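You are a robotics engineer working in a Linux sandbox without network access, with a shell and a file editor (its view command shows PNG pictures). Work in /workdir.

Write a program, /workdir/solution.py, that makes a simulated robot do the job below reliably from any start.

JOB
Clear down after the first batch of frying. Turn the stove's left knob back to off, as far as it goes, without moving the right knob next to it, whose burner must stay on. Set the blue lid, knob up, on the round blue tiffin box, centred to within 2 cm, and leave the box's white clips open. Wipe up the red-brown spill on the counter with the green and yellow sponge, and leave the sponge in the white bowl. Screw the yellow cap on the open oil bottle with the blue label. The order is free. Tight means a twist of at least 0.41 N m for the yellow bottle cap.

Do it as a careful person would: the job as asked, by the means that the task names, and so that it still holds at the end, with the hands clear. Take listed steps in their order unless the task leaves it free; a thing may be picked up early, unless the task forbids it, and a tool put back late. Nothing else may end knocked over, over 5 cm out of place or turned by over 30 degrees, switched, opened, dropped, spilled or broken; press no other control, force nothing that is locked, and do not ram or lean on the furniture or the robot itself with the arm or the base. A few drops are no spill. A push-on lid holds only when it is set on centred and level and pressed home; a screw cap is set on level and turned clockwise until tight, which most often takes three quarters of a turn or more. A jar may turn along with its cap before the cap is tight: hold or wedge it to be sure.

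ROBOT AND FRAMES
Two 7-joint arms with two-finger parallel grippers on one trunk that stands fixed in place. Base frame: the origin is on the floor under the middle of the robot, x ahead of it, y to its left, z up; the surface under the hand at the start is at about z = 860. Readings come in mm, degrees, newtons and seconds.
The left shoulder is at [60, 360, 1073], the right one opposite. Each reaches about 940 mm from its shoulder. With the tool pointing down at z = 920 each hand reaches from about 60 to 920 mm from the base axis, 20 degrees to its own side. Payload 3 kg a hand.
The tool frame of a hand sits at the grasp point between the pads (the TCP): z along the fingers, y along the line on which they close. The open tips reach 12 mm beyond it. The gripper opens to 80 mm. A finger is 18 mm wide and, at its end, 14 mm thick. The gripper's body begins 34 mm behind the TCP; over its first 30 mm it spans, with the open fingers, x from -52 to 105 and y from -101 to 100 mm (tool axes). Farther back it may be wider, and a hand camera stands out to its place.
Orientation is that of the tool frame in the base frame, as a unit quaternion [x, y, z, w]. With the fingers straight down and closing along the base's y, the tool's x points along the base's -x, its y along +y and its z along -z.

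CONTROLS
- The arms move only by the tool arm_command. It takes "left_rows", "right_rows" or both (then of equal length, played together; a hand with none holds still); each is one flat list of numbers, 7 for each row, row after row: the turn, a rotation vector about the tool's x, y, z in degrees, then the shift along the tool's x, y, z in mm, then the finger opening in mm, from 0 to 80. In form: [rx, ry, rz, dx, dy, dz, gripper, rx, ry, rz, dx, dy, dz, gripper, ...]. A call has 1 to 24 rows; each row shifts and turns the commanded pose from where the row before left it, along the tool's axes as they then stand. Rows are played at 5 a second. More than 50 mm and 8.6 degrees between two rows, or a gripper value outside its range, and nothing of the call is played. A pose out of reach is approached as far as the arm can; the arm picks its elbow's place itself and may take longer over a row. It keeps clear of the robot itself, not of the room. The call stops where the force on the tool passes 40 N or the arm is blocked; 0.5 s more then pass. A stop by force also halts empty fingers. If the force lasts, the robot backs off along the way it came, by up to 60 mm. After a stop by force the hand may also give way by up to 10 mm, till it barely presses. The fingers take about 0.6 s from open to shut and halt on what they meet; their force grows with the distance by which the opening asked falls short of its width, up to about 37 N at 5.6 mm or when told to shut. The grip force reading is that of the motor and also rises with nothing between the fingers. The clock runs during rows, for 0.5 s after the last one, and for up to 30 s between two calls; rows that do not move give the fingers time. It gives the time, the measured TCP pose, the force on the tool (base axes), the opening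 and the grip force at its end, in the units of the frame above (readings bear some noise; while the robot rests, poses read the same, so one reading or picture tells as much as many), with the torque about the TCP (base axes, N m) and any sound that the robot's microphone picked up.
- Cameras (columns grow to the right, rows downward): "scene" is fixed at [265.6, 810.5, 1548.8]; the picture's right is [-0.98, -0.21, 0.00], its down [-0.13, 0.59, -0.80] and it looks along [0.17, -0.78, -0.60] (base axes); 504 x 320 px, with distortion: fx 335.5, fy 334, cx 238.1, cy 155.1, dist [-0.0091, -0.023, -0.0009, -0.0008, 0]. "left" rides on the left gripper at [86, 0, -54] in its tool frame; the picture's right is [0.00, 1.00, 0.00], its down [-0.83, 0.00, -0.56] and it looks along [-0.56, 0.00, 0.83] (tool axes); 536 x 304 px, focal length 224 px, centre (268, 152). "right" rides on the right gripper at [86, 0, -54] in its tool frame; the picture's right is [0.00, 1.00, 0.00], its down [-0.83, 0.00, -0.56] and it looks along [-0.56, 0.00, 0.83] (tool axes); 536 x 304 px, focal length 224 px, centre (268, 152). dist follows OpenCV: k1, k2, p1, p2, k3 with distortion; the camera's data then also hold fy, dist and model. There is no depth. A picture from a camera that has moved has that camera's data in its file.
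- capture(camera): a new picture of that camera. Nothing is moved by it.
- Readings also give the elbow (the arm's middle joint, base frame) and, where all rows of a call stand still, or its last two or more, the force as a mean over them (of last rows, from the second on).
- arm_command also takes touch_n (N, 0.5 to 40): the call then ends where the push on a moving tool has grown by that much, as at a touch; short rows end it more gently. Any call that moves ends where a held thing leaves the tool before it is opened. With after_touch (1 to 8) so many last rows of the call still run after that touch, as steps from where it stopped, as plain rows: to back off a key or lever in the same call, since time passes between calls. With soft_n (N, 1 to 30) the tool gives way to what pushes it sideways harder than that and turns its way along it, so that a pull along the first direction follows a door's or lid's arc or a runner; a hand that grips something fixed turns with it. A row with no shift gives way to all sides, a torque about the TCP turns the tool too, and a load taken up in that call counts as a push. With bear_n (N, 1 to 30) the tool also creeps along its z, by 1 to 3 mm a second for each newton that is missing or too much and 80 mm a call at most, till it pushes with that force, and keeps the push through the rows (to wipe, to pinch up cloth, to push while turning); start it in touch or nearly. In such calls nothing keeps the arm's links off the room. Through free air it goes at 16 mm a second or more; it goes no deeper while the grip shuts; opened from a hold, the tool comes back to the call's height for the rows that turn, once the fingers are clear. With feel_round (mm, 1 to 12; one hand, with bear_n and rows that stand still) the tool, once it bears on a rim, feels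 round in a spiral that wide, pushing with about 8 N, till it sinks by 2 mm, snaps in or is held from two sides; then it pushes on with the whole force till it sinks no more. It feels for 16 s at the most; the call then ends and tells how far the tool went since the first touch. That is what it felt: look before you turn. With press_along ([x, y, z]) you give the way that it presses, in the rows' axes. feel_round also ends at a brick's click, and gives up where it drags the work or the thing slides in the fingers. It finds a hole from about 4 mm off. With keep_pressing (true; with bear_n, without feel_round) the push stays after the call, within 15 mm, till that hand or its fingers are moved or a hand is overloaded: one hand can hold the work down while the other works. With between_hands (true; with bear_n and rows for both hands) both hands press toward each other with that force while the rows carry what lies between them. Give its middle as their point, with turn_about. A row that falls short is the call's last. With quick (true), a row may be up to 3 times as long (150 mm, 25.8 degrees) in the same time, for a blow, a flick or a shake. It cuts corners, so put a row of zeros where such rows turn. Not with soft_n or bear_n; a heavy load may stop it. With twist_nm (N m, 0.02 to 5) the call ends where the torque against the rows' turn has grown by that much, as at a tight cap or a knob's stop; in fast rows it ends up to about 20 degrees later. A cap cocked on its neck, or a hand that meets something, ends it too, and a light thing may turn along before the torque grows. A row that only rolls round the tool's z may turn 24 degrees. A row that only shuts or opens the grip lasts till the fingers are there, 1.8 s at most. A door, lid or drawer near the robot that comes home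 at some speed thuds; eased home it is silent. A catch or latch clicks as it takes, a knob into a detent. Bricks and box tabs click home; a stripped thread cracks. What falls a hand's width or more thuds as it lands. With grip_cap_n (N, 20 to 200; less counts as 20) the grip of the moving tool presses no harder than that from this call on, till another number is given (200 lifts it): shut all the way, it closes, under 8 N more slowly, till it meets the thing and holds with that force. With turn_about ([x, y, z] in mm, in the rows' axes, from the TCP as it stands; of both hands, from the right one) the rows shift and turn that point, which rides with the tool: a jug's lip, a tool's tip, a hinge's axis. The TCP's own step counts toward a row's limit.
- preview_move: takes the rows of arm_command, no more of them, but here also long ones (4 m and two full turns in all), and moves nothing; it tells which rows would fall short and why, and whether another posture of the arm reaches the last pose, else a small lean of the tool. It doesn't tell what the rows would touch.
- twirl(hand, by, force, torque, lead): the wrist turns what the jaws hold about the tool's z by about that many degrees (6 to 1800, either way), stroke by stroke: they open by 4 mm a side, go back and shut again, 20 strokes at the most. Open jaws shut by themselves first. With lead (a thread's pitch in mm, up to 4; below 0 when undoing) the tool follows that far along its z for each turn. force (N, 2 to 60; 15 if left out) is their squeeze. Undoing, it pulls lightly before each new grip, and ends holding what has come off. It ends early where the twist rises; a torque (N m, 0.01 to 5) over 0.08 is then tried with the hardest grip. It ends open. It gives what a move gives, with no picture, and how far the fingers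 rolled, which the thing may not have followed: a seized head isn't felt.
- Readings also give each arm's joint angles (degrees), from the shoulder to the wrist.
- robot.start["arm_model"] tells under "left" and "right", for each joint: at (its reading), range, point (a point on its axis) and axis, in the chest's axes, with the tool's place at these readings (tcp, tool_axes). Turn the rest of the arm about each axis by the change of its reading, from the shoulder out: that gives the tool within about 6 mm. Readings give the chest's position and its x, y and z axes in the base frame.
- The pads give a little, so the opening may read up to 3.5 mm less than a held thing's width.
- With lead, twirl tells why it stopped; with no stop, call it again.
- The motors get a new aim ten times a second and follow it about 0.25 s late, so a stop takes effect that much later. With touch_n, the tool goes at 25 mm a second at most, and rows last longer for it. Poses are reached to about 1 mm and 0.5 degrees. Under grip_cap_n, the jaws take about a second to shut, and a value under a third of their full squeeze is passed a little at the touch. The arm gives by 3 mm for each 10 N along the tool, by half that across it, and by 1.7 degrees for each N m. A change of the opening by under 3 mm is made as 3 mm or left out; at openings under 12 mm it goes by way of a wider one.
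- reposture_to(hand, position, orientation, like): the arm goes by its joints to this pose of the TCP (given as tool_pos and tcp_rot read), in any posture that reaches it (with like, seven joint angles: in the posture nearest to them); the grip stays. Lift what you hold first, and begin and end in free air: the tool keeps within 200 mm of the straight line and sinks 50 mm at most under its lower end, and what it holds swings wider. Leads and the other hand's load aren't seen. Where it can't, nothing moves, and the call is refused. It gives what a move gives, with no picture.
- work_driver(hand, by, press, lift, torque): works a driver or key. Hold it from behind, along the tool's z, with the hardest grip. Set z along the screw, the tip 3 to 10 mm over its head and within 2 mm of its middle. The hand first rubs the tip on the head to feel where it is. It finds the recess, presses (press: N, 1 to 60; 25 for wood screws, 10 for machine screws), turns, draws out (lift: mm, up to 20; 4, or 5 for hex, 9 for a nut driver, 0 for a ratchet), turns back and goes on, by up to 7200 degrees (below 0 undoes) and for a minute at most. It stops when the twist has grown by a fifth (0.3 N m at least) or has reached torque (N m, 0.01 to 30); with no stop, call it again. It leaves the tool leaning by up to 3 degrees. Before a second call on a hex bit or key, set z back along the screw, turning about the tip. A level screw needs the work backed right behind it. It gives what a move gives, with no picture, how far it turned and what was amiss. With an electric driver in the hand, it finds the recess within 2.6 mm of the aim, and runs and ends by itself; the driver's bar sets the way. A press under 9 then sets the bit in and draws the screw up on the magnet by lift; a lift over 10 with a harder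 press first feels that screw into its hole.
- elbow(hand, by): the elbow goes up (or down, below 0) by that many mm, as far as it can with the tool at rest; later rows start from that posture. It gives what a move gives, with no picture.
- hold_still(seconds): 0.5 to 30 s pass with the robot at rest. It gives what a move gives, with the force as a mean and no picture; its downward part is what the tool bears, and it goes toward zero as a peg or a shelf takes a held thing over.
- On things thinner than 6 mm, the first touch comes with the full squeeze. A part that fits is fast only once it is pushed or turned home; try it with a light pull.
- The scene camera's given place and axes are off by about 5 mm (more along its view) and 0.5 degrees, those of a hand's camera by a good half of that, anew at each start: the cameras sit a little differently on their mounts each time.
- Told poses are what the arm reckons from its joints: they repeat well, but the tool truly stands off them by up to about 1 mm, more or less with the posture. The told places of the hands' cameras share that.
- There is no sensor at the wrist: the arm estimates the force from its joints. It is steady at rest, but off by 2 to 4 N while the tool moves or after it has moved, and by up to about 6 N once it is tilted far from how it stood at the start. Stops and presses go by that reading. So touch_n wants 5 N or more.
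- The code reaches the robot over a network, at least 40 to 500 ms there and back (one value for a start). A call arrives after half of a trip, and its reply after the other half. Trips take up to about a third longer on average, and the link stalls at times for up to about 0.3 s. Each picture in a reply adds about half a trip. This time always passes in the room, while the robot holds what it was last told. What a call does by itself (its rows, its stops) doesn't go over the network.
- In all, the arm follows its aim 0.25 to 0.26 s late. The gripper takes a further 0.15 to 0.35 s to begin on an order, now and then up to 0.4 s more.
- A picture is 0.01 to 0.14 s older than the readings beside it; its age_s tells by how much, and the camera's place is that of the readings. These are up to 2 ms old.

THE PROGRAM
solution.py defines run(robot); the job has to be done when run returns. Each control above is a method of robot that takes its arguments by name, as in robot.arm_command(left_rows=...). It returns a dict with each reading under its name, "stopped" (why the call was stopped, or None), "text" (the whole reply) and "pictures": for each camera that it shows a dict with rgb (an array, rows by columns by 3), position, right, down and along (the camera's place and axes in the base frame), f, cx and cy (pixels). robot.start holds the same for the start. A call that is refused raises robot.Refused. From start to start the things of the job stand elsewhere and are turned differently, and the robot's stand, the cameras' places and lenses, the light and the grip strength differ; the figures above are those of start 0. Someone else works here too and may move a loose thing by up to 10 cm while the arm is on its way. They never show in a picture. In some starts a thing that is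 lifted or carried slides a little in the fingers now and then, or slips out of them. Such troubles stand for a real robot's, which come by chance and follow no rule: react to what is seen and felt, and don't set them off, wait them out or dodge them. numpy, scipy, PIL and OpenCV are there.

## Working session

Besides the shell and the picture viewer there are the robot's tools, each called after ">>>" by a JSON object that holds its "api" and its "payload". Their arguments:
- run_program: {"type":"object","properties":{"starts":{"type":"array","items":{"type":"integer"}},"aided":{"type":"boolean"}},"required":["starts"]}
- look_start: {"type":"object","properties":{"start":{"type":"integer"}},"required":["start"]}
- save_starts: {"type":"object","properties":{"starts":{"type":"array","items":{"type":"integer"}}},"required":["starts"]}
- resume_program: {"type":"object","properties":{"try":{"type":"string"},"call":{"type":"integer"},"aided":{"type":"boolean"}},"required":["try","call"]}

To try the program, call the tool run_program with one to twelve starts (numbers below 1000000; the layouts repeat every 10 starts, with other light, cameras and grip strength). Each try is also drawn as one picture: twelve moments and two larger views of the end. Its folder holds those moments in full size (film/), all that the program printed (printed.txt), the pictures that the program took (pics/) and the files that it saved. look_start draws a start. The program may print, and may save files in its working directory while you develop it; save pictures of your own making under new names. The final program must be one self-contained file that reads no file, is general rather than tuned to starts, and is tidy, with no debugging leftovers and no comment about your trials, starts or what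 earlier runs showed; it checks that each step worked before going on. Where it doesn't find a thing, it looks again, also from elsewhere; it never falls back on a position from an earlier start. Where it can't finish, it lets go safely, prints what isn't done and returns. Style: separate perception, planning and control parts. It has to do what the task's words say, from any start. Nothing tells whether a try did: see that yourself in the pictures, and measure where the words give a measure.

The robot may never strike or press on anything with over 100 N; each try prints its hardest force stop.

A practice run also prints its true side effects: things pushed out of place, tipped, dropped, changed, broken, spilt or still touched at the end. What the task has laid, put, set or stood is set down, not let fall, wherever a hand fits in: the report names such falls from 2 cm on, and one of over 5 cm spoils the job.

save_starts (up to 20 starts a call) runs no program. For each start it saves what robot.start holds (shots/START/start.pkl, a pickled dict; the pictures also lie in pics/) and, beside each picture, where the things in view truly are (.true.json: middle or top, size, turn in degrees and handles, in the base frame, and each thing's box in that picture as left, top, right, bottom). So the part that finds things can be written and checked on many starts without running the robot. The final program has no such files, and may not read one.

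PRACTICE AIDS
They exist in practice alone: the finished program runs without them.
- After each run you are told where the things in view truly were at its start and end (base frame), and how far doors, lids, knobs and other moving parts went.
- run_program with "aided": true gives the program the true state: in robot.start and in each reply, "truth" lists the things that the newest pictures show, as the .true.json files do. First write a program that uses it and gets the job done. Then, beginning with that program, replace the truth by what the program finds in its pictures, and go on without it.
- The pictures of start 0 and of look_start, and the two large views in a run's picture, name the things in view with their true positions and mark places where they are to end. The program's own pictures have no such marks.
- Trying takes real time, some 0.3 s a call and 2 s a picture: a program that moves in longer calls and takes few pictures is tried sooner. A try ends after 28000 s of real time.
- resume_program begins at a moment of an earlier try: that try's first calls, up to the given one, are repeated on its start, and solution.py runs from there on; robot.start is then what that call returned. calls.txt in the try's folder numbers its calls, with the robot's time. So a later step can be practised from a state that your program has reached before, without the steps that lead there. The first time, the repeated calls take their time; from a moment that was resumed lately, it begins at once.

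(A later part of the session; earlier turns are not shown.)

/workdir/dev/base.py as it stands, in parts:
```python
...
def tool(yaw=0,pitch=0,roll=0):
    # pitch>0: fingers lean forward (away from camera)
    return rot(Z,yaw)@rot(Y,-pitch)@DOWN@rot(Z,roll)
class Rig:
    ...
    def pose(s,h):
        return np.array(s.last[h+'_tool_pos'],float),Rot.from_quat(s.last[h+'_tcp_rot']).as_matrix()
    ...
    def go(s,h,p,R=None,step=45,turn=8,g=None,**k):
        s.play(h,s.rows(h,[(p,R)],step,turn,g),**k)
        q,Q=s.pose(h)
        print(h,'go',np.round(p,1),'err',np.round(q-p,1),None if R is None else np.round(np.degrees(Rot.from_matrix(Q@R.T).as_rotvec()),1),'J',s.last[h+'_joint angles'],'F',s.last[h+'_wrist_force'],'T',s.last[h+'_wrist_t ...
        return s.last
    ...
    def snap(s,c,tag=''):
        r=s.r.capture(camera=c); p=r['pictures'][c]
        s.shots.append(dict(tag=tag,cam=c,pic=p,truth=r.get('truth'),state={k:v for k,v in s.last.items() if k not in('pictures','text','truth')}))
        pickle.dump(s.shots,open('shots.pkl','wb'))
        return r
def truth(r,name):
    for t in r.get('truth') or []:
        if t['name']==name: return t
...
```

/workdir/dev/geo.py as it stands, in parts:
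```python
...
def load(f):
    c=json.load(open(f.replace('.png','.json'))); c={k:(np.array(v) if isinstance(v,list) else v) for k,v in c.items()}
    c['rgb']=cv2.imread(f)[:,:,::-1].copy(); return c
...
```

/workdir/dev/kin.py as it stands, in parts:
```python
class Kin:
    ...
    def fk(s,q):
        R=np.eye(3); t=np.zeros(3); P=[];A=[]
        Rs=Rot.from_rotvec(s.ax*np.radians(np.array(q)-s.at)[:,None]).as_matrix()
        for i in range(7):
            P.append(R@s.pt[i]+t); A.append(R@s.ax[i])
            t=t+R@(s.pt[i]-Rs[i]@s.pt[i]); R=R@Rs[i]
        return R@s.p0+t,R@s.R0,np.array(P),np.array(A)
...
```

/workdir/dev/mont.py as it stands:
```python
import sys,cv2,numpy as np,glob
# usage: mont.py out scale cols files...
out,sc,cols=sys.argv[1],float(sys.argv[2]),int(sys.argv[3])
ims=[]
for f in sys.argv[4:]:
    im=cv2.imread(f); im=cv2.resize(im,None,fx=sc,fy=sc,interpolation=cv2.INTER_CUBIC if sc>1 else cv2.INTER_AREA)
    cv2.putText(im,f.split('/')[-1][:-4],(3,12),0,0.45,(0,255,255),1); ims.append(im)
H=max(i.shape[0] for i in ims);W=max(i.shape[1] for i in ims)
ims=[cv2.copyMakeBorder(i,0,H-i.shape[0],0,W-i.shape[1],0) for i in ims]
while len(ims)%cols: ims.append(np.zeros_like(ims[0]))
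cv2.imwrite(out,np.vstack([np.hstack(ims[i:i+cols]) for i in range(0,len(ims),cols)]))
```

```bash
cd /workdir; d=$(ls -d runs/* | tail -1); sed -e "s/'name.*'now'/now/; s/, 'shut_open.*}//" $d/printed.txt | cut -c1-220
```

```text
left go [ 779.  105. 1106.] err [-0.7  1.7  0.4] [-0.1  0.2  0.1] J [13.7, 26.0, 8.8, 85.0, -17.1, 46.9, 30.2] F [-1.0, 0.5, -1.1] T [-0.25, -0.24, -0.03]
left go [859. 105. 966.] err [ 0.6 -0.6  0.1] [ 0.4 -0.1 -0. ] J [17.2, 46.7, 1.2, 75.4, -25.8, 26.5, 37.5] F [-2.3, -0.8, 2.5] T [-0.12, 0.05, 0.19]
left go [914.2 118.9 934.5] err [ 0.4 -1.1  0.4] [-0.1 -0.  -0.1] J [1.6, 67.3, 25.8, 47.6, -4.7, 37.6, 14.7] F [-1.7, 1.4, 0.2] T [-0.5, -0.19, 0.24]
left go [929. 105. 906.] err [-4.4  4.   7.2] [-0.2 -0.2  0.2] J [7.7, 80.2, 24.4, 25.1, -4.6, 45.7, 14.0] F [-2.4, 0.7, 0.6] T [-0.42, -0.26, 0.19]
left grip 0 37.2 18.0 F [-2.2, 0.8, 0.6]
left grip 0 37.2 17.2 F [-2.1, 0.8, 0.6]
left go [929. 105. 906.] err [-5.1  3.8  7.1] [-6.  -0.3  0.2] J [8.1, 79.5, 23.1, 25.7, -5.7, 45.9, 14.7] F [-1.9, -0.6, 3.0] T [-0.32, -0.3, 0.39]
   | left hand out of reach, approached as far as the arm can: row 2 (row 2: the arm is stretched; short by 4.0 mm and 2.0 degrees) ; left joints allow a turn about the tool's z of: [230.0, -110.0]
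knob {now: 88.4 36.5
left go [929. 105. 906.] err [-5.9  3.6  7. ] [-12.1  -0.5   0.1] J [8.7, 76.8, 19.0, 29.9, -3.5, 44.2, 15.2] F [-0.6, -0.4, 3.9] T [-0.41, -0.29, 0.35]
   | left hand out of reach, approached as far as the arm can: row 2 (row 2: the arm is stretched; short by 3.0 mm and 2.0 degrees) ; left joints allow a turn about the tool's z of: [230.0, -110.0]
knob {now: 86.8 35.8
left go [929. 105. 906.] err [-12.2   2.2   7.8] [-10.   -0.6  -0.2] J [14.1, 78.5, 7.0, 23.8, -3.0, 50.0, 17.7] F [3.3, -5.0, 4.7] T [-0.45, -0.35, 0.13]
   | left joints allow a turn about the tool's z of: [230.0, -100.0]
knob {now: 78.8 30.1
left go [929. 105. 906.] err [-17.3   1.2   6.5] [-11.4  -0.6  -0.2] J [16.4, 75.4, 1.9, 28.8, -5.2, 49.9, 19.9] F [-0.8, -6.3, 9.8] T [-0.46, -0.11, 0.17]
   | left joints allow a turn about the tool's z of: [230.0, -100.0]
knob {now: 83.7 25.9
left grip 56 55.8 0.0 F [-0.2, 1.5, -0.6]
left go [896.6 109.1 943.8] err [-0.1  5.5 -8. ] [0.3 0.7 0. ] J [15.7, 61.5, 1.9, 50.2, -5.7, 43.1, 20.6] F [-1.2, 2.1, 0.5] T [-0.33, -0.09, -0.02]
left go [914.2 118.9 934.5] err [-0.2 -1.2  0.7] [ 0.1  0.1 -0.3] J [6.1, 65.5, 16.3, 47.9, 7.0, 37.7, 10.2] F [-1.5, 1.4, 0.7] T [-0.54, -0.1, 0.25]
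left go [929. 105. 906.] err [-4.4  4.7  6.8] [-0.2  0.1  0.3] J [9.5, 78.7, 16.1, 26.4, 5.2, 45.2, 12.0] F [-0.9, 1.6, -1.5] T [-0.57, -0.21, 0.22]
left grip 0 36.9 18.4 F [-1.4, 1.7, -0.9]
left grip 0 36.9 17.9 F [-1.6, 1.8, -0.9]
left go [929. 105. 906.] err [-5.2  3.9  7.3] [-6.2 -0.2  0.2] J [10.2, 78.2, 14.5, 26.9, 4.1, 45.3, 13.0] F [0.6, -1.3, 1.9] T [-0.5, -0.07, 0.19]
   | left hand out of reach, approached as far as the arm can: row 2 (row 2: the arm is stretched; short by 4.0 mm and 2.0 degrees) ; left joints allow a turn about the tool's z of: [230.0, -110.0]
knob {now: 81.8 36.3
left go [929. 105. 906.] err [-6.5  3.5  6.9] [-12.2  -0.4   0.1] J [10.1, 76.0, 14.2, 30.6, 2.1, 44.0, 13.9] F [0.0, -0.5, 3.0] T [-0.52, -0.33, 0.11]
   | left hand out of reach, approached as far as the arm can: row 2 (row 2: the arm is stretched; short by 3.0 mm and 2.0 degrees) ; left joints allow a turn about the tool's z of: [230.0, -110.0]
knob {now: 79.9 35.3
left go [929. 105. 906.] err [-10.    2.6   6.6] [-14.   -0.2  -0. ] J [12.7, 76.3, 8.9, 28.6, 0.0, 46.8, 16.2] F [-2.2, -5.4, 4.0] T [-0.42, -0.34, 0.02]
   | left hand out of reach, approached as far as the arm can: row 6 (row 6: the arm is stretched; short by 3.0 mm and 2.0 degrees) ; left joints allow a turn about the tool's z of: [230.0, -100.0]
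knob {now: 74.6 31.9
left go [929. 105. 906.] err [-10.8   2.4   6.6] [-20.1  -0.6  -0.3] J [13.2, 75.3, 7.7, 30.2, -1.0, 46.3, 16.7] F [2.1, -4.7, 6.8] T [-0.39, -0.29, 0.13]
   | left hand out of reach, approached as far as the arm can: row 2 (row 2: the arm is stretched; short by 3.0 mm and 2.0 degrees) ; left joints allow a turn about the tool's z of: [230.0, -100.0]
knob {now: 72.8 31.4
left grip 56 56.2 0.2 F [-1.8, 0.9, 0.1]
left go [903.1 115.1 943.1] err [-0.8  2.7 -5.1] [0.4 0.6 0.6] J [11.4, 61.3, 7.7, 51.9, -1.0, 39.3, 17.4] F [0.4, -0.4, 1.1] T [-0.22, 0.15, 0.15]
left go [914.2 118.9 934.5] err [ 0.5 -0.9 -1.1] [-0.2  0.4 -0.1] J [6.0, 66.3, 16.7, 46.6, 6.6, 38.5, 10.5] F [-3.1, 0.3, 0.5] T [-0.29, -0.15, 0.36]
left go [929. 105. 906.] err [-5.9  4.3  7.4] [-0.1 -0.2 -0.1] J [8.6, 75.0, 16.0, 33.3, 5.7, 42.2, 11.2] F [-1.3, 0.9, -0.5] T [-0.45, -0.23, 0.21]
left grip 0 35.8 18.0 F [-1.2, 0.9, -0.5]
left grip 0 35.8 17.4 F [-1.4, 0.9, -0.5]
left go [929. 105. 906.] err [-6.   4.   7.7] [-5.7 -0.3 -0. ] J [10.7, 80.0, 14.5, 23.3, 3.6, 47.2, 13.0] F [-5.8, 3.0, 1.7] T [-0.43, -0.07, 0.29]
   | left hand out of reach, approached as far as the arm can: row 2 (row 2: the arm is stretched; short by 4.0 mm and 2.0 degrees) ; left joints allow a turn about the tool's z of: [230.0, -110.0]
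knob {now: 70.7 35.6
left go [929. 105. 906.] err [-5.9  3.8  7.8] [-11.8  -0.5   0. ] J [11.1, 79.3, 13.2, 24.3, 2.5, 46.9, 13.9] F [2.3, 2.5, 3.0] T [-0.59, 0.06, 0.23]
   | left hand out of reach, approached as far as the arm can: row 2 (row 2: the arm is stretched; short by 3.0 mm and 2.0 degrees) ; left joints allow a turn about the tool's z of: [230.0, -110.0]
knob {now: 68.7 35.6
left go [929. 105. 906.] err [-11.    2.4   8.2] [-10.3  -0.8  -0.1] J [13.8, 76.6, 7.1, 27.4, -2.9, 48.0, 17.8] F [12.0, -4.7, 6.9] T [-0.54, -0.17, 0.43]
   | left joints allow a turn about the tool's z of: [230.0, -100.0]
knob {now: 61.0 31.5
left go [929. 105. 906.] err [-16.2   1.1   7. ] [-10.3  -1.   -0.7] J [16.9, 78.4, 1.0, 23.1, -5.5, 52.3, 19.5] F [19.3, -12.3, 7.9] T [-0.37, -0.35, 0.31]
   | left joints allow a turn about the tool's z of: [230.0, -100.0]
knob {now: 59.0 30.9
left grip 56 55.9 0.0 F [-2.4, 1.1, 0.2]
left go [897.2 108.7 944.3] err [-2.1  4.7 -7.6] [0.5 1.7 0.5] J [16.5, 61.3, 0.8, 50.3, -6.0, 43.8, 21.0] F [-2.9, -0.2, -2.1] T [-0.22, -0.29, 0.2]
left go [859. 105. 966.] err [ 0.  -0.2 -1.4] [ 0.1 -0.  -0.4] J [23.8, 46.7, -7.6, 76.5, -14.0, 24.5, 30.8] F [-3.0, 0.7, 1.4] T [-0.37, -0.03, 0.12]
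left go [ 779.  105. 1106.] err [ 0.  -0.1  0.7] [-0.  -0.1  0.2] J [24.1, 25.9, -3.9, 85.1, -9.9, 45.8, 26.7] F [-1.4, 0.1, 0.6] T [-0.16, -0.01, 0.0]
```

```bash
cd /workdir; sed -i "s/        print(h,'go'/        if s.v: print(h,'go'/; s/s.n=0;/s.n=0; s.v=1;/" dev/base.py; cat dev/base.py dev/kin.py > solution.py; cat >> solution.py <<'E'
def run(robot):
    g=Rig(robot); g.v=0
    k=np.array(truth(robot.start,'left stove knob')['centre'])
    h='left'
    g.go(h,k+[-250,50,250],tool(0,30,-90))
    R=tool(0,52,180)
    g.go(h,k+[-150,50,120],R); g.snap(h)
    edge=np.array([9,47,12.]); print(R@edge)
    def at(x,l,u): return np.array([x,k[1]+l,k[2]+u])-R@edge
    g.go(h,at(880,0,0),R); g.snap(h); g.snap('scene')
    for l,u in [(0,0),(14,6),(22,6),(26,0),(45,0),(-14,-6),(-8,14),(-8,18)]:
        g.go(h,at(912,l,u),R)
        r=g.go(h,at(955,l,u),R,step=2,touch_n=6)
        p,Q=g.pose(h); print(l,u,np.round(p+Q@edge-[0,k[1],k[2]],1),r['left_wrist_force'],r['left_joint angles'][3],truth(r,'left stove knob')['now'])
        g.go(h,at(912,l,u),R)
E
```

```text
(no output)
```

>>> {"api": "run_program", "payload": {"starts": [6], "aided": true}}

```text
start 6: the program ran to its end; ended at 89 s after 39 calls; force stops 0; side effects: sponge was laid on the spill, not wiped over it; picture: runs/006_start6/film.png
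truly, at the start (base frame, mm): left stove knob middle [934.0, 105.0, 906.0], turned to 90.0 degrees (shut 0.0, open 170.0); tiffin lid middle [314.0, 291.0, 879.0], turned -148.0 degrees; blue tiffin box middle [515.0, 253.0, 903.0], turned 20.0 degrees; sponge middle [320.0, 96.0, 876.0]; blue oil bottle middle [475.0, -112.0, 961.0], turned -87.0 degrees; right stove knob middle [934.0, 15.0, 906.0], turned to 90.0 degrees (shut 0.0, open 170.0); front tiffin clip middle [498.0, 155.0, 906.0], turned to 100.0 degrees (shut 0.0, open 100.0); back tiffin clip middle [430.0, 305.0, 906.0], turned to 100.0 degrees (shut 0.0, open 100.0); side tiffin clip middle [606.0, 294.0, 906.0], turned to 100.0 degrees (shut 0.0, open 100.0); kadai pan middle [674.0, -140.0, 908.0], turned -90.0 degrees; mustard cup middle [602.0, -301.0, 885.0], turned -90.0 degrees; spice spoon middle [687.0, -381.0, 907.0], turned -110.0 degrees; coriander cup middle [663.0, -311.0, 885.0], turned -90.0 degrees; salt jar lid middle [879.0, -156.0, 967.0], turned -90.0 degrees; cumin cup middle [562.0, -350.0, 885.0], turned -90.0 degrees; chilli cup middle [624.0, -359.0, 885.0], turned -90.0 degrees
truly, at the end (base frame, mm): left stove knob middle [934.0, 105.0, 906.0], turned to 90.0 degrees (shut 0.0, open 170.0); tiffin lid middle [314.0, 291.0, 879.0], turned -148.0 degrees; blue tiffin box middle [515.0, 253.0, 903.0], turned 20.0 degrees; sponge middle [320.0, 96.0, 876.0]; blue oil bottle middle [475.0, -112.0, 961.0], turned -87.0 degrees; right stove knob middle [934.0, 15.0, 906.0], turned to 90.0 degrees (shut 0.0, open 170.0); left pan support middle [1078.0, 265.0, 952.0], turned -90.0 degrees; blue work mat middle [734.0, -83.0, 861.0], turned -90.0 degrees; lime middle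 [850.0, 460.0, 883.0], turned -90.0 degrees; lime middle [925.0, 470.0, 883.0], turned -30.0 degrees; white salt jar middle [879.0, -156.0, 917.0], turned -90.0 degrees; salt jar lid middle [879.0, -156.0, 967.0], turned -90.0 degrees; side tiffin clip middle [606.0, 294.0, 906.0], turned to 100.0 degrees (shut 0.0, open 100.0); black tawa pan middle [1054.0, -101.0, 993.0], turned 75.0 degrees; right pan support middle [1065.0, -160.0, 952.0], turned -90.0 degrees; kadai pan middle [674.0, -140.0, 908.0], turned -90.0 degrees
truly, parts that move: left stove knob turns from 0 (shut) to 170 (open) degrees: 90 at the start, 90 to 90 on the way, 90 at the end; right stove knob turns from 0 (shut) to 170 (open) degrees: 90 at the start, 90 to 90 on the way, 90 at the end; front tiffin clip turns from 0 (shut) to 100 (open) degrees: 100 at the start, 100 to 100 on the way, 100 at the end; back tiffin clip turns from 0 (shut) to 100 (open) degrees: 100 at the start, 100 to 100 on the way, 100 at the end; side tiffin clip turns from 0 (shut) to 100 (open) degrees: 100 at the start, 100 to 100 on the way, 100 at the end; dial turns from 0 (shut) to 355 (open) degrees: 0 at the start, 0 to 0 on the way, 0 at the end
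[ 14.99708232 -47.          -0.29584092]
0 0 [875.1  -8.8  59.9] [-0.2, 0.4, 1.4] 75.9 90.0
14 6 [ 9.13e+02 -4.00e-01  5.23e+01] [-0.8, 1.1, 1.3] 62.4 90.0
22 6 [920.5   7.3  48.8] [0.9, -0.8, 1.7] 59.3 90.0
26 0 [924.3  12.7  46.6] [1.2, -0.3, 0.4] 58.1 90.0
45 0 [926.9  30.5  35.1] [0.7, -1.2, 1.1] 58.4 90.0
-14 -6 [922.7   6.   36.1] [-0.2, 0.9, 0.2] 56.5 90.0
-8 14 [922.3   4.9  35.1] [-0.9, 0.6, 0.4] 56.5 90.0
-8 18 [919.4   5.2  31.9] [0.9, 1.1, 0.8] 57.9 90.0
```

```bash
cd /workdir; d=$(ls -d runs/* | tail -1); python3 - <<E
import pickle
for s in pickle.load(open('$d/shots.pkl','rb')): print({k:v for k,v in s['state'].items() if k.startswith('left')})
E
python3 dev/mont.py dev/a.png 1 3 $(ls $d/pics/*.png | grep -v 000_) $d/film/1[01]*
```

```text
{'left_tool_pos': [753.6, 154.8, 1065.9], 'left_tcp_rot': [0.892, -0.229, 0.386, -0.061], 'left_wrist_force': [0.1, -0.7, 0.0], 'left_wrist_torque': [0.16, -0.12, -0.27], 'left_finger_gap': 79.9, 'left_finger_force': 0.2, 'left_joint angles': [-95.0, -60.0, 97.9, 106.3, 89.6, 34.2, 118.8], 'left_elbow': [166.1, 89.1, 1221.0], 'left hand out of reach, approached as far as the arm can': 'row 9 (row 9: joint 7 at its end (1 is at the shoulder); short by 9.0 mm and 5.0 degrees)', "left joints allow a turn about the tool's z of": [330.0, 0.0]}
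{'left_tool_pos': [756.0, 154.8, 1062.7], 'left_tcp_rot': [0.891, -0.228, 0.389, -0.06], 'left_wrist_force': [-0.1, -2.1, 0.4], 'left_wrist_torque': [0.11, -0.12, -0.03], 'left_finger_gap': 79.9, 'left_finger_force': 0.1, 'left_joint angles': [-95.2, -61.7, 97.5, 105.9, 91.8, 35.0, 118.3], 'left_elbow': [167.1, 85.0, 1212.9], 'left hand out of reach, approached as far as the arm can': 'row 1 (row 1: joint 7 at its end (1 is at the shoulder); short by 35.0 mm and 5.0 degrees)', "left joints allow a turn about the tool's z of": [330.0, 0.0]}
{'left_tool_pos': [756.0, 154.8, 1062.7], 'left_tcp_rot': [0.891, -0.228, 0.389, -0.06], 'left_wrist_force': [-0.1, -2.1, 0.4], 'left_wrist_torque': [0.11, -0.12, -0.03], 'left_finger_gap': 79.9, 'left_finger_force': 0.1, 'left_joint angles': [-95.2, -61.7, 97.5, 105.9, 91.8, 35.0, 118.3], 'left_elbow': [167.1, 85.0, 1212.9], 'left hand out of reach, approached as far as the arm can': 'row 1 (row 1: joint 7 at its end (1 is at the shoulder); short by 35.0 mm and 5.0 degrees)', "left joints allow a turn about the tool's z of": [330.0, 0.0]}
```

View /workdir/dev/a.png

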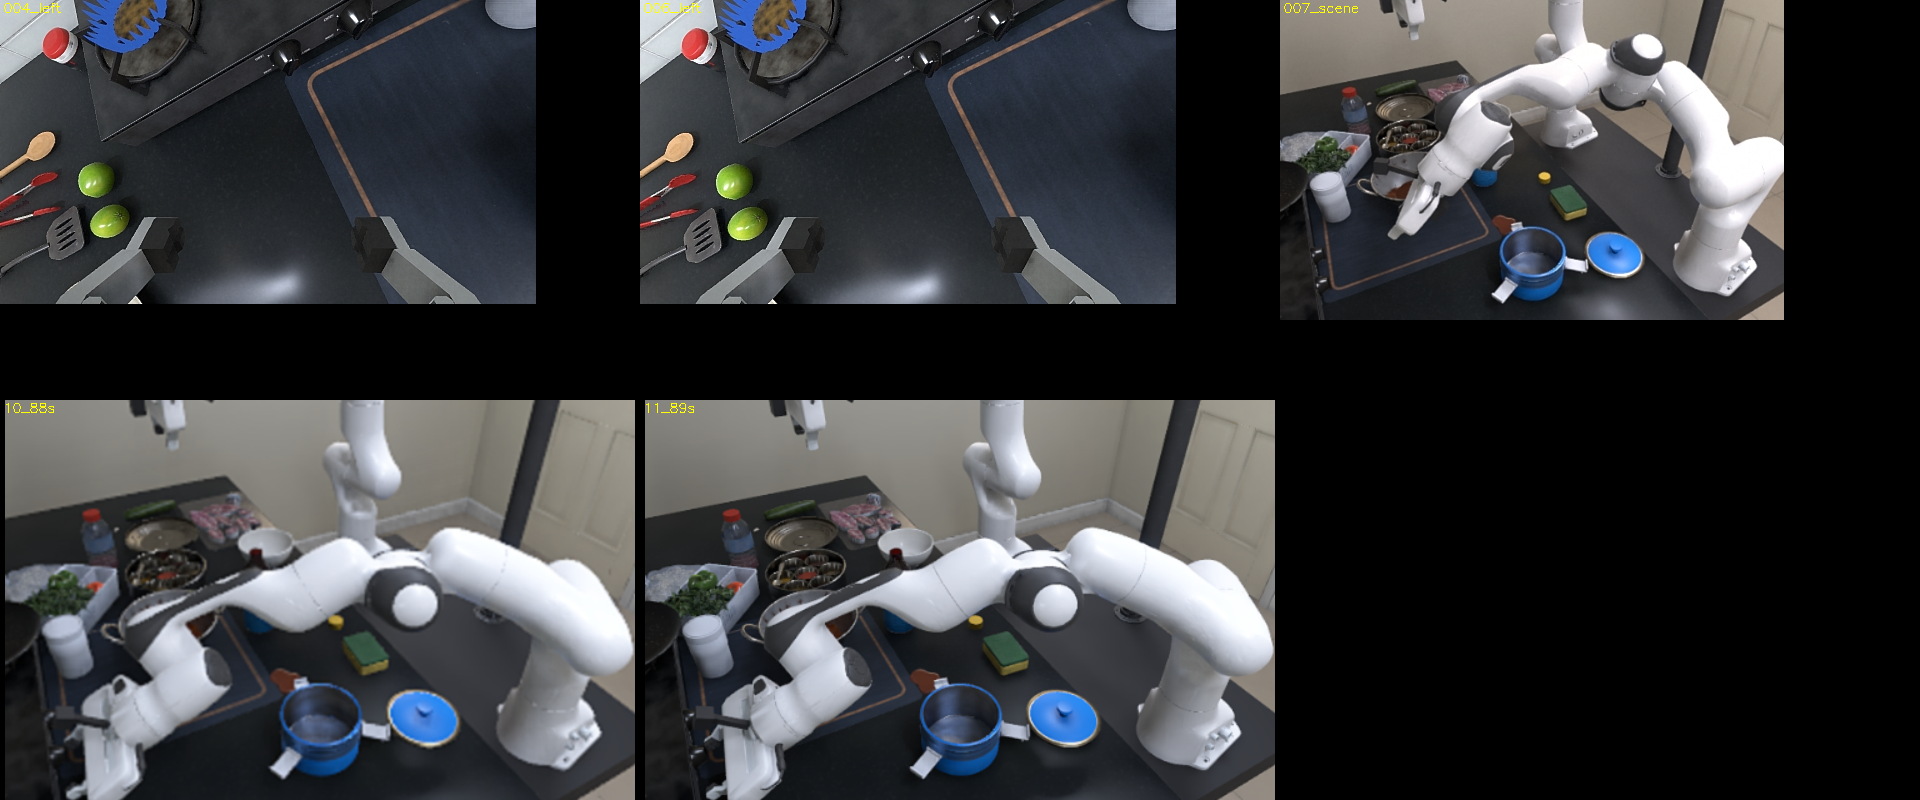

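```bash
cd /workdir; cat >> dev/kin.py <<'E'
def ik_nom(K,p,R,j3=0.,seed=None):
    best=None
    for j7 in (20,-130,90) if seed is None else (None,):
        q=np.array(K.at if seed is None else seed,float); q[2]=j3
        if j7 is not None: q[6]=j7
        ok=False
        for _ in range(80):
            a,B,P,A=K.fk(q)
            e=np.r_[(p-a)/300,Rot.from_matrix(R@B.T).as_rotvec()]
            if np.abs(e).max()<1e-3: ok=True;break
            J=np.vstack([np.cross(A,a-P).T/300,A.T]); J[:,2]=0
            d=J.T@np.linalg.solve(J@J.T+1e-3*np.eye(6),e)
            d*=min(1,0.3/np.abs(d).max())
            q=np.clip(q+np.degrees(d),K.lim[:,0]+2,K.lim[:,1]-2); q[3]=max(q[3],30)
        if ok and (best is None or np.abs(q-K.at)[:6].sum()<np.abs(best-K.at)[:6].sum()-1): best=q
    return best
def travel(g,h,p,R,j3=0):
    K=Kin(g.r.start,h) if not hasattr(g,'K') else g.K[h]
    q=ik_nom(K,np.array(p,float),R,j3)
    t=g.last['t']
    g.last=g.r.reposture_to(hand=h,position=[float(v) for v in p],orientation=[float(v) for v in Rot.from_matrix(R).as_quat()],like=[float(v) for v in q])
    a,B=g.pose(h)
    print('travel',h,np.round(a-p,1),np.round(q).astype(int),np.round(g.last[h+'_joint angles']).astype(int),round(g.last['t']-t,1),g.last['stopped'])
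E
cat dev/base.py dev/kin.py > solution.py; cat >> solution.py <<'E'
def run(robot):
    g=Rig(robot); g.v=0
    k=np.array(truth(robot.start,'left stove knob')['centre'])
    h='left'
    R=tool(0,52,180)
    travel(g,h,k+[-150,50,200],R)
    g.go(h,k+[-120,50,60],R); g.snap(h)
    edge=np.array([9,47,12.])
    def at(x,l,u): return np.array([x,k[1]+l,k[2]+u])-R@edge
    g.go(h,at(880,0,0),R); g.snap(h); g.snap('scene')
    for l,u in [(0,0),(14,6),(22,6),(26,0),(45,0),(-14,-6),(-8,14),(-8,18)]:
        g.go(h,at(912,l,u),R)
        r=g.go(h,at(955,l,u),R,step=2,touch_n=6)
        p,Q=g.pose(h); print(l,u,np.round(p+Q@edge-[0,k[1],k[2]],1),r['left_wrist_force'],r['left_joint angles'][3],truth(r,'left stove knob')['now'])
        g.go(h,at(912,l,u),R)
E
```

```text
(no output)
```

>>> {"api": "run_program", "payload": {"starts": [6], "aided": true}}

```text
start 6: the program ran to its end; ended at 45 s after 30 calls; force stops 0; side effects: sponge was laid on the spill, not wiped over it; picture: runs/007_start6/film.png
truly, at the start (base frame, mm): left stove knob middle [934.0, 105.0, 906.0], turned to 90.0 degrees (shut 0.0, open 170.0); tiffin lid middle [314.0, 291.0, 879.0], turned -148.0 degrees; blue tiffin box middle [515.0, 253.0, 903.0], turned 20.0 degrees; sponge middle [320.0, 96.0, 876.0]; blue oil bottle middle [475.0, -112.0, 961.0], turned -87.0 degrees; right stove knob middle [934.0, 15.0, 906.0], turned to 90.0 degrees (shut 0.0, open 170.0); front tiffin clip middle [498.0, 155.0, 906.0], turned to 100.0 degrees (shut 0.0, open 100.0); back tiffin clip middle [430.0, 305.0, 906.0], turned to 100.0 degrees (shut 0.0, open 100.0); side tiffin clip middle [606.0, 294.0, 906.0], turned to 100.0 degrees (shut 0.0, open 100.0); kadai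 pan middle [674.0, -140.0, 908.0], turned -90.0 degrees; mustard cup middle [602.0, -301.0, 885.0], turned -90.0 degrees; spice spoon middle [687.0, -381.0, 907.0], turned -110.0 degrees; coriander cup middle [663.0, -311.0, 885.0], turned -90.0 degrees; salt jar lid middle [879.0, -156.0, 967.0], turned -90.0 degrees; cumin cup middle [562.0, -350.0, 885.0], turned -90.0 degrees; chilli cup middle [624.0, -359.0, 885.0], turned -90.0 degrees
truly, at the end (base frame, mm): left stove knob middle [934.0, 105.0, 906.0], turned to 87.0 degrees (shut 0.0, open 170.0); tiffin lid middle [314.0, 291.0, 879.0], turned -148.0 degrees; blue tiffin box middle [515.0, 253.0, 903.0], turned 20.0 degrees; sponge middle [320.0, 96.0, 876.0]; blue oil bottle middle [475.0, -112.0, 961.0], turned -87.0 degrees; right stove knob middle [934.0, 15.0, 906.0], turned to 90.0 degrees (shut 0.0, open 170.0); left pan support middle [1078.0, 265.0, 952.0], turned -90.0 degrees; blue work mat middle [734.0, -83.0, 861.0], turned -90.0 degrees; white salt jar middle [879.0, -156.0, 917.0], turned -90.0 degrees; salt jar lid middle [879.0, -156.0, 967.0], turned -90.0 degrees; side tiffin clip middle [606.0, 294.0, 906.0], turned to 100.0 degrees (shut 0.0, open 100.0); lime middle [925.0, 470.0, 883.0], turned -30.0 degrees; black tawa pan middle [1054.0, -101.0, 993.0], turned 75.0 degrees; right pan support middle [1065.0, -160.0, 952.0], turned -90.0 degrees; kadai pan middle [674.0, -140.0, 908.0], turned -90.0 degrees; mustard cup middle [602.0, -301.0, 885.0], turned -90.0 degrees
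truly, parts that move: left stove knob turns from 0 (shut) to 170 (open) degrees: 90 at the start, 87 to 90 on the way, 87 at the end; right stove knob turns from 0 (shut) to 170 (open) degrees: 90 at the start, 90 to 90 on the way, 90 at the end; front tiffin clip turns from 0 (shut) to 100 (open) degrees: 100 at the start, 100 to 100 on the way, 100 at the end; back tiffin clip turns from 0 (shut) to 100 (open) degrees: 100 at the start, 100 to 100 on the way, 100 at the end; side tiffin clip turns from 0 (shut) to 100 (open) degrees: 100 at the start, 100 to 100 on the way, 100 at the end; dial turns from 0 (shut) to 355 (open) degrees: 0 at the start, 0 to 0 on the way, 0 at the end
travel left [ 0.  -0.4 -0.4] [  13   20    0  103  -59   12 -114] [  12   20    1  102  -59   12 -113] 3.8 None
STOP stopped in row 5 (left hand): the force on the tool changed by as much as was asked; the commanded pose now lies on the row's line, as far along as the tool got
0 0 [ 9.186e+02  1.100e+00 -1.000e-01] [-2.6, 0.4, 0.6] 65.9 90.0
STOP stopped in row 8 (left hand): the force on the tool changed by as much as was asked; the commanded pose now lies on the row's line, as far along as the tool got
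14 6 [922.7  14.    5.8] [0.0, 0.2, -1.2] 65.8 89.9
STOP stopped in row 14 (left hand): the force on the tool changed by as much as was asked; the commanded pose now lies on the row's line, as far along as the tool got
22 6 [933.4  22.2   6. ] [-1.1, 0.4, 0.4] 62.8 90.0
STOP stopped in row 17 (left hand): the force on the tool changed by as much as was asked; the commanded pose now lies on the row's line, as far along as the tool got
26 0 [ 9.407e+02  2.710e+01 -9.000e-01] [-0.5, 1.1, 0.3] 59.9 90.0
STOP stopped in row 19 (left hand): the force on the tool changed by as much as was asked; the commanded pose now lies on the row's line, as far along as the tool got
45 0 [ 9.442e+02  4.660e+01 -5.000e-01] [-0.3, 0.6, 0.5] 60.2 90.0
STOP stopped in row 7 (left hand): the force on the tool changed by as much as was asked; the commanded pose now lies on the row's line, as far along as the tool got
-14 -6 [922.5 -14.5  -6.8] [-0.4, -1.3, 0.1] 62.5 89.9
STOP stopped in row 6 (left hand): the force on the tool changed by as much as was asked; the commanded pose now lies on the row's line, as far along as the tool got
-8 14 [919.1  -7.7  13.9] [-3.1, -0.1, -0.7] 66.0 88.8
STOP stopped in row 8 (left hand): the force on the tool changed by as much as was asked; the commanded pose now lies on the row's line, as far along as the tool got
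-8 18 [923.6  -7.5  19.3] [1.0, 1.4, 0.9] 64.9 87.0
```

```bash
mkdir -p /workdir/src; cd /workdir; cat > src/00_head.py <<'E'
"""Clear down after frying: stove knob off, spill wiped, cap screwed on, lid on the tiffin box.

Parts: geometry, perception (pictures -> places), planning (places -> poses that are clear),
control (poses -> robot calls) and the job itself. Units are mm, degrees and newtons.
"""
import itertools
from collections import namedtuple

import cv2
import numpy as np
from scipy import ndimage
from scipy.optimize import least_squares
from scipy.spatial.transform import Rotation

E
cat > src/10_geometry.py <<'E'
# ======================================================================================
# Geometry
# ======================================================================================

X, Y, Z = np.eye(3)
HANDS = ("left", "right")
Pose = namedtuple("Pose", "p R")


def unit(v):
    v = np.asarray(v, float)
    return v / np.linalg.norm(v)


def turn(axis, degrees):
    return Rotation.from_rotvec(unit(axis) * np.radians(degrees)).as_matrix()


def heading(degrees):
    return np.array([np.cos(np.radians(degrees)), np.sin(np.radians(degrees))])


def bearing(v):
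    return float(np.degrees(np.arctan2(v[1], v[0])))


def wrap(degrees, period=360.0):
    return (degrees + period / 2) % period - period / 2


def distance(a, b):
    return float(np.linalg.norm(np.subtract(a, b)))


def at(xy, z):
    return np.array([xy[0], xy[1], z], float)


def facing(yaw=0.0, pitch=0.0, roll=0.0):
    """Tool axes: fingers down with the camera toward the robot, then rolled about the
    fingers, pitched forward and yawed."""
    return turn(Z, yaw) @ turn(Y, -pitch) @ np.diag([-1.0, 1.0, -1.0]) @ turn(Z, roll)


def shifted(pose, by):
    return Pose(pose.p + by, pose.R)


def backed(pose, by):
    return Pose(pose.p - by * pose.R[:, 2], pose.R)


E
cat > src/30_model.py <<'E'
# ======================================================================================
# Planning: the robot's body and what it has to keep clear of
# ======================================================================================

def box_points(xs, ys, zs, spacing=14.0):
    """Points on the faces of a box, as balls of no radius."""
    axes = [np.linspace(a, b, 2 + int((b - a) / spacing)) for a, b in (xs, ys, zs)]
    grid = np.stack(np.meshgrid(*axes, indexing="ij"), -1)
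    skin = np.ones(grid.shape[:3], bool)
    skin[1:-1, 1:-1, 1:-1] = False
    return np.c_[grid[skin], np.zeros(skin.sum())]


HAND_BODY = np.vstack([
    box_points((-20, 20), (-101, 101), (-100, -34)),
    box_points((-52, -30), (-20, 20), (-84, -44)),
    [[92, 0, -66, 20], [65, 0, -78, 9], [45, 0, -88, 9]],
    [[0, 68, -126, 25], [0, -95, -113, 13], [0, -68, -118, 12]],
    [[32 * np.cos(a), 32 * np.sin(a), -116, 13] for a in np.arange(0, 6.2, 0.52)],
    [[0, 0, -z, 46] for z in (150, 175, 200, 225, 250)],
])


def finger_balls(gap):
    one = [[x, gap / 2 + y, z, 7] for x in (-3, 3) for y, z in ((7, 5), (8, -6), (14, -17), (19, -28))]
    return np.vstack([one, np.multiply(one, [1, -1, 1, 1])])


def placed(balls, pose):
    return np.c_[balls[:, :3] @ pose.R.T + pose.p, balls[:, 3]]


class ArmModel:
    """Forward and inverse kinematics of one arm, and its shape as a set of balls."""

    def __init__(self, start, hand):
        model = start["arm_model"][hand]
        chest_axes = np.array(start["chest axes"])
        self.rest = np.array(model["at"])
        self.limits = np.array(model["range"])
        self.points = np.array(model["point"]) @ chest_axes + start["chest position"]
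        self.axes = np.array([unit(a) for a in np.array(model["axis"]) @ chest_axes])
        self.tool = Pose(np.array(model["tcp"]) @ chest_axes + start["chest position"],
                         Rotation.from_matrix((np.array(model["tool_axes"]) @ chest_axes).T).as_matrix())
        self.shoulder = self.points[0]

    def forward(self, q):
        steps = Rotation.from_rotvec(self.axes * np.radians(q - self.rest)[:, None]).as_matrix()
        R, t = np.eye(3), np.zeros(3)
        points, axes = np.empty((7, 3)), np.empty((7, 3))
        for i, step in enumerate(steps):
            points[i], axes[i] = R @ self.points[i] + t, R @ self.axes[i]
            t = t + R @ (self.points[i] - step @ self.points[i])
            R = R @ step
        return Pose(R @ self.tool.p + t, R @ self.tool.R), points, axes

    def follow(self, pose, q):
        """Joint angles for a pose, reached from q with the third joint kept; None if there are none."""
        q = np.array(q, float)
        low, high = self.limits[:, 0] + 5, self.limits[:, 1] - 5
        low[3] = 38.0
        last = np.inf
        for i in range(40):
            now, points, axes = self.forward(q)
            miss = np.r_[(pose.p - now.p) / 300, Rotation.from_matrix(pose.R @ now.R.T).as_rotvec()]
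            size = np.abs(miss).max()
            if size < 1e-3:
                return q
            if i > 8 and size > 0.98 * last:
                break
            last = size
            J = np.vstack([np.cross(axes, now.p - points).T / 300, axes.T])
            J[:, 2] = 0
            step = J.T @ np.linalg.solve(J @ J.T + 1e-4 * np.eye(6), miss)
            q = np.clip(q + np.degrees(step) * min(1, 0.5 / np.abs(step).max()), low, high)
        return None

    def posture(self, pose, swivel=0.0):
        """Joint angles for a pose with the elbow up; None if it is out of reach that way."""
        reach = pose.p - 200 * pose.R[:, 2] - self.shoulder
        side = np.sign(self.axes[0, 2])
        q = np.array([side * bearing(reach), 10.0, swivel, 110.0, 0.0, 70.0, 0.0])
        for _ in range(2):
            now = self.forward(q)[0]
            tip = Rotation.align_vectors([pose.R[:, 2]], [now.R[:, 2]])[0].as_matrix()
            roll = bearing((pose.R.T @ tip @ now.R)[:, 0])
            spin = np.sign(self.forward(q)[2][6] @ now.R[:, 2])
            middle = self.limits[6].mean()
            q[6] = middle + wrap(q[6] - spin * roll - middle)
            found = self.follow(pose, q)
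            if found is not None:
                return found
            q[[1, 3, 5]] = 40.0, 70.0, 50.0
        return None

    def links(self, q):
        """The balls of the upper arm, forearm and wrist."""
        pose, points, axes = self.forward(q)
        elbow, wrist, across = points[3], points[5], axes[5]
        back = axes[4] * np.sign(axes[4] @ (elbow - wrist))
        balls = [[*(points[1] + t * (points[2] - points[1])), 68] for t in (0.3, 0.55, 0.8)]
        balls += [[*(elbow + t * axes[3]), 62] for t in (-50, 0, 50)]
        balls += [[*(wrist + b * back - s * across), r] for b, s, r in (
            (330, 0, 62), (280, 0, 60), (230, 0, 60), (185, 45, 54), (140, 75, 38), (100, 85, 38), (55, 90, 42),
            (0, 78, 56), (0, 35, 52), (0, -12, 54))]
        balls.append([*((wrist + pose.p - 207 * pose.R[:, 2]) / 2), 48])
        return np.array(balls)

    def body(self, q, gap=80.0):
        return np.vstack([self.links(q), placed(np.vstack([HAND_BODY, finger_balls(gap)]), self.forward(q)[0])])


def post_clearance(balls, xy, radius, top):
    """Least distance between the balls and an upright cylinder."""
    out = np.hypot(balls[:, 0] - xy[0], balls[:, 1] - xy[1]) - radius
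    up = balls[:, 2] - top
    gap = np.where((out > 0) & (up > 0), np.hypot(out, up), np.maximum(out, up))
    return float((gap - balls[:, 3]).min())


E
cat > dev/lib.py <<'E'
import pickle,glob,json,time,sys
for f in sorted(glob.glob('/workdir/src/*.py')): exec(compile(open(f).read(),f,'exec'))
def load_start(s): return pickle.load(open(f'/workdir/shots/{s}/start.pkl','rb'))
np.set_printoptions(suppress=True,precision=1,linewidth=200)
E
cat > dev/knob_opt.py <<'E'
exec(open('dev/lib.py').read())
st=load_start(0); M=ArmModel(st,'left')
print(M.forward(M.rest)[0].p, M.posture(Pose(np.array([500.8,137.7,1220.9]),facing())))
K=np.array([923,5,906.]); edge=np.array([9,47,12.])
res=[]
t=time.time()
for yaw,pitch,roll,sw in itertools.product((-8,-4,0,5,10),(36,40,45,50,58),(165,180,195),(-40,-20,0,20,40)):
    R=facing(yaw,pitch,roll)
    cl=[];ok=True
    for l,u in ((9,-19),(17,3)):
        P=Pose(K+[0,l,u]-R@edge,R); q=M.posture(P,sw)
        if q is None: ok=False;break
        B=M.body(q); L=M.links(q)
        far=B[B[:,0]<860]
        cl.append([post_clearance(B,(626,216),70,946),post_clearance(B,(568,132),70,946),post_clearance(B,(700,150),70,946),post_clearance(B,(760,180),70,946),(L[:,2]-L[:,3]).min(),(B[:,2]-B[:,3]).min()-860,944-(B[:,0]+B[:,3])[B[:,2]<945].max(),q[3]])
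    if ok: res.append((yaw,pitch,roll,sw,*np.min(cl,0),*q))
print(time.time()-t,len(res))
res=np.array(res); res=res[(res[:,9]>6)&(res[:,10]>6)]
for r in res[np.argsort(-res[:,6])][:14]: print(r.round().astype(int))
print()
for r in res[(res[:,0]==0)&(res[:,2]==180)]: print(r.round().astype(int))
E
python3 dev/knob_opt.py
```

```text
[ 500.7  137.5 1220.8] [ 26.7 -12.2   0.  110.2   0.   82.1  26.7]
2.389660596847534 304
[  10   36  180  -40   62   49   17    2  934   19   23   39   38   74  -40   44   22   39 -148]
[   5   36  180  -40   56   51   13    5  936   19   23   39   38   74  -40   44   26   37 -156]
[  10   36  180  -20   62   39   13    3  934   19   23   39   30   70  -20   45   -4   38 -139]
[   0   36  180  -40   51   53   11   14  940   19   23   38   37   75  -40   43   32   36 -165]
[   5   36  180  -20   55   40    9    5  934   19   23   41   30   69  -20   45    0   35 -147]
[   0   36  180  -20   49   42    7   14  936   19   23   40   29   70  -20   45    5   33 -156]
[  -4   36  180  -20   46   46    6   12  939   19   16   38   29   71  -20   44   10   33 -163]
[  10   40  195  -20   59   28    6   24  925   18   21   38   30   70  -20   44   -8   35 -151]
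[   5   40  195  -40   51   40    5   14  927   18   12   38   37   75  -40   43   24   33 -169]
[  10   40  180  -40   51   39    4   -2  918   18   23   46   40   73  -40   50   18   32 -146]
[   5   36  180    0   57   28    3    5  934   19   23   39   21   68    0   44  -25   37 -138]
[   5   40  195  -20   52   29    2   17  926   18   12   39   29   70  -20   45   -4   32 -159]
[   0   36  180    0   51   29    0   14  934   19   23   39   20   69    0   44  -21   34 -146]
[  -4   36  180    0   47   32    0   16  936   19   16   38   20   69    0   44  -17   33 -153]

[   0   36  180  -40   51   53   11   14  940   19   23   38   37   75  -40   43   32   36 -165]
[   0   36  180  -20   49   42    7   14  936   19   23   40   29   70  -20   45    5   33 -156]
[   0   36  180    0   51   29    0   14  934   19   23   39   20   69    0   44  -21   34 -146]
[   0   40  180  -40   38   41   -3    3  924   18   23   45   39   73  -40   49   31   29 -165]
[   0   40  180  -20   36   26   -9    4  919   18   23   47   30   68  -20   51    1   26 -153]
[   0   40  180    0   39   10  -20    5  917   18   23   46   19   66    0   50  -27   28 -140]
[   0   40  180   20   32    3  -27    1  918   18   23   43   10   69   20   48  -51   33 -133]
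[   0   40  180   40   20   -1  -28    1  918   18   23   42    2   73   40   46  -73   40 -129]
[   0   45  180  -40   24   24  -21  -11  903   16   23   51   41   73  -40   54   30   21 -164]
[   0   45  180  -20   20    1  -27  -10  897   16   23   52   30   67  -20   56   -6   18 -146]
[   0   45  180    0   19  -14  -47  -13  897   16   23   50   19   65    0   53  -38   22 -131]
[   0   45  180   20    5  -16  -47  -15  899   16   23   47    9   68   20   51  -61   28 -124]
[   0   45  180   40   -5  -19  -46  -14  900   16   23   46    1   73   40   50  -82   36 -121]
[   0   50  180  -40   11   12  -38  -23  880   15   23   54   42   73  -40   57   28   13 -162]
[   0   50  180  -20   10  -31  -46  -19  875   15   23   54   30   66  -20   58  -18   12 -134]
[   0   50  180    0   -6  -32  -66  -29  880   15   23   51   18   65    0   55  -51   18 -119]
[   0   50  180   20  -22  -32  -62  -28  884   15   23   49    8   67   20   53  -73   25 -113]
[   0   50  180   40  -30  -35  -62  -27  884   15   23   48    0   72   40   52  -92   33 -112]
```

```bash
cd /workdir; cat > dev/k2.py <<'E'
exec(open('dev/lib.py').read())
st=load_start(0); M=ArmModel(st,'left')
K=np.array([923,5,906.]); edge=np.array([-9,-47,12.])
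for yaw,pitch,sw in itertools.product((-5,0),(36,38,40,42,45),(-20,0)):
    R=facing(yaw,pitch,0)
    cl=[];ok=True
    for l,u in ((11,10),(-16,10),(-16,-2)):
        P=Pose(K+[0,l,u]-R@edge,R); q=M.posture(P,sw)
        if q is None: ok=False;break
        B=M.body(q); L=M.links(q)
        cl.append([post_clearance(B,(626,216),70,946),post_clearance(B,(568,132),70,946),post_clearance(B,(700,150),70,946),post_clearance(B,(760,180),70,946),(L[:,2]-L[:,3]).min(),(B[:,2]-B[:,3]).min()-860,944-(B[:,0]+B[:,3])[B[:,2]<945].max(),q[3]])
    if ok: print(yaw,pitch,sw,np.min(cl,0).round(),q.round())
E
python3 dev/k2.py
cat dev/base.py dev/kin.py > solution.py; cat >> solution.py <<'E'
def run(robot):
    g=Rig(robot); g.v=0
    k=np.array(truth(robot.start,'left stove knob')['centre'])
    h='left'
    R=tool(0,42,0)
    travel(g,h,k+[-150,50,200],R,-10)
    g.go(h,k+[-120,50,60],R); g.snap(h)
    edge=np.array([-9,-47,12.])
    def at(x,r,u): return np.array([x,k[1]-r,k[2]+u])-R@edge
    def rep(r):
        p,Q=g.pose(h); print(np.round(p+Q@edge-[0,k[1],k[2]],1).tolist(),r['left_wrist_force'],r['left_joint angles'][3],truth(r,'left stove knob')['now'],'reach' in r['text'])
        return (p+Q@edge)[0]
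    rep(g.go(h,at(895,0,0),R)); g.snap(h)
    rep(g.go(h,at(910,0,0),R))
    x=rep(g.go(h,at(926,0,0),R,step=2,touch_n=6))
    rep(g.go(h,at(x-4,0,0),R))
    rep(g.go(h,at(x-4,-12,10),R))
    rep(g.go(h,at(x+4,-12,10),R,step=2))
    for r,u in [(-4,10),(4,10),(10,10),(16,10),(16,6),(16,3),(16,0),(16,-3)]:
        rep(g.go(h,at(x+4,r,u),R,step=2))
    g.snap(h)
    rep(g.go(h,at(x-10,16,3),R,step=4))
    g.go(h,k+[-120,50,60],R); g.snap(h)
E
```

```text
-5 42 -20 [ 43.  41.   4.  12. 930.  14.  15.  41.] [ 30.  74. -20.  41.   5.  27.  23.]
-5 42 0 [ 44.  23.  -5.  16. 927.  14.  15.  40.] [ 21.  73.   0.  40. -23.  28.  33.]
-5 45 -20 [ 32.  28.  -8.   3. 917.   8.  15.  45.] [ 30.  73. -20.  45.   1.  21.  26.]
-5 45 0 [ 31.   7. -20.   6. 913.   8.  15.  44.] [ 21.  72.   0.  44. -29.  23.  38.]
0 42 -20 [ 49.  36.   6.  20. 927.  14.  23.  42.] [ 31.  73. -20.  42.  -2.  28.  33.]
0 42 0 [ 47.  20.  -5.  20. 926.  14.  23.  41.] [ 22.  72.   0.  41. -29.  31.  42.]
0 45 -20 [ 39.  21.  -6.  12. 914.   8.  23.  46.] [ 31.  72. -20.  46.  -7.  23.  37.]
0 45 0 [ 31.   5. -20.  12. 914.   8.  23.  44.] [ 21.  71.   0.  44. -35.  26.  48.]
```

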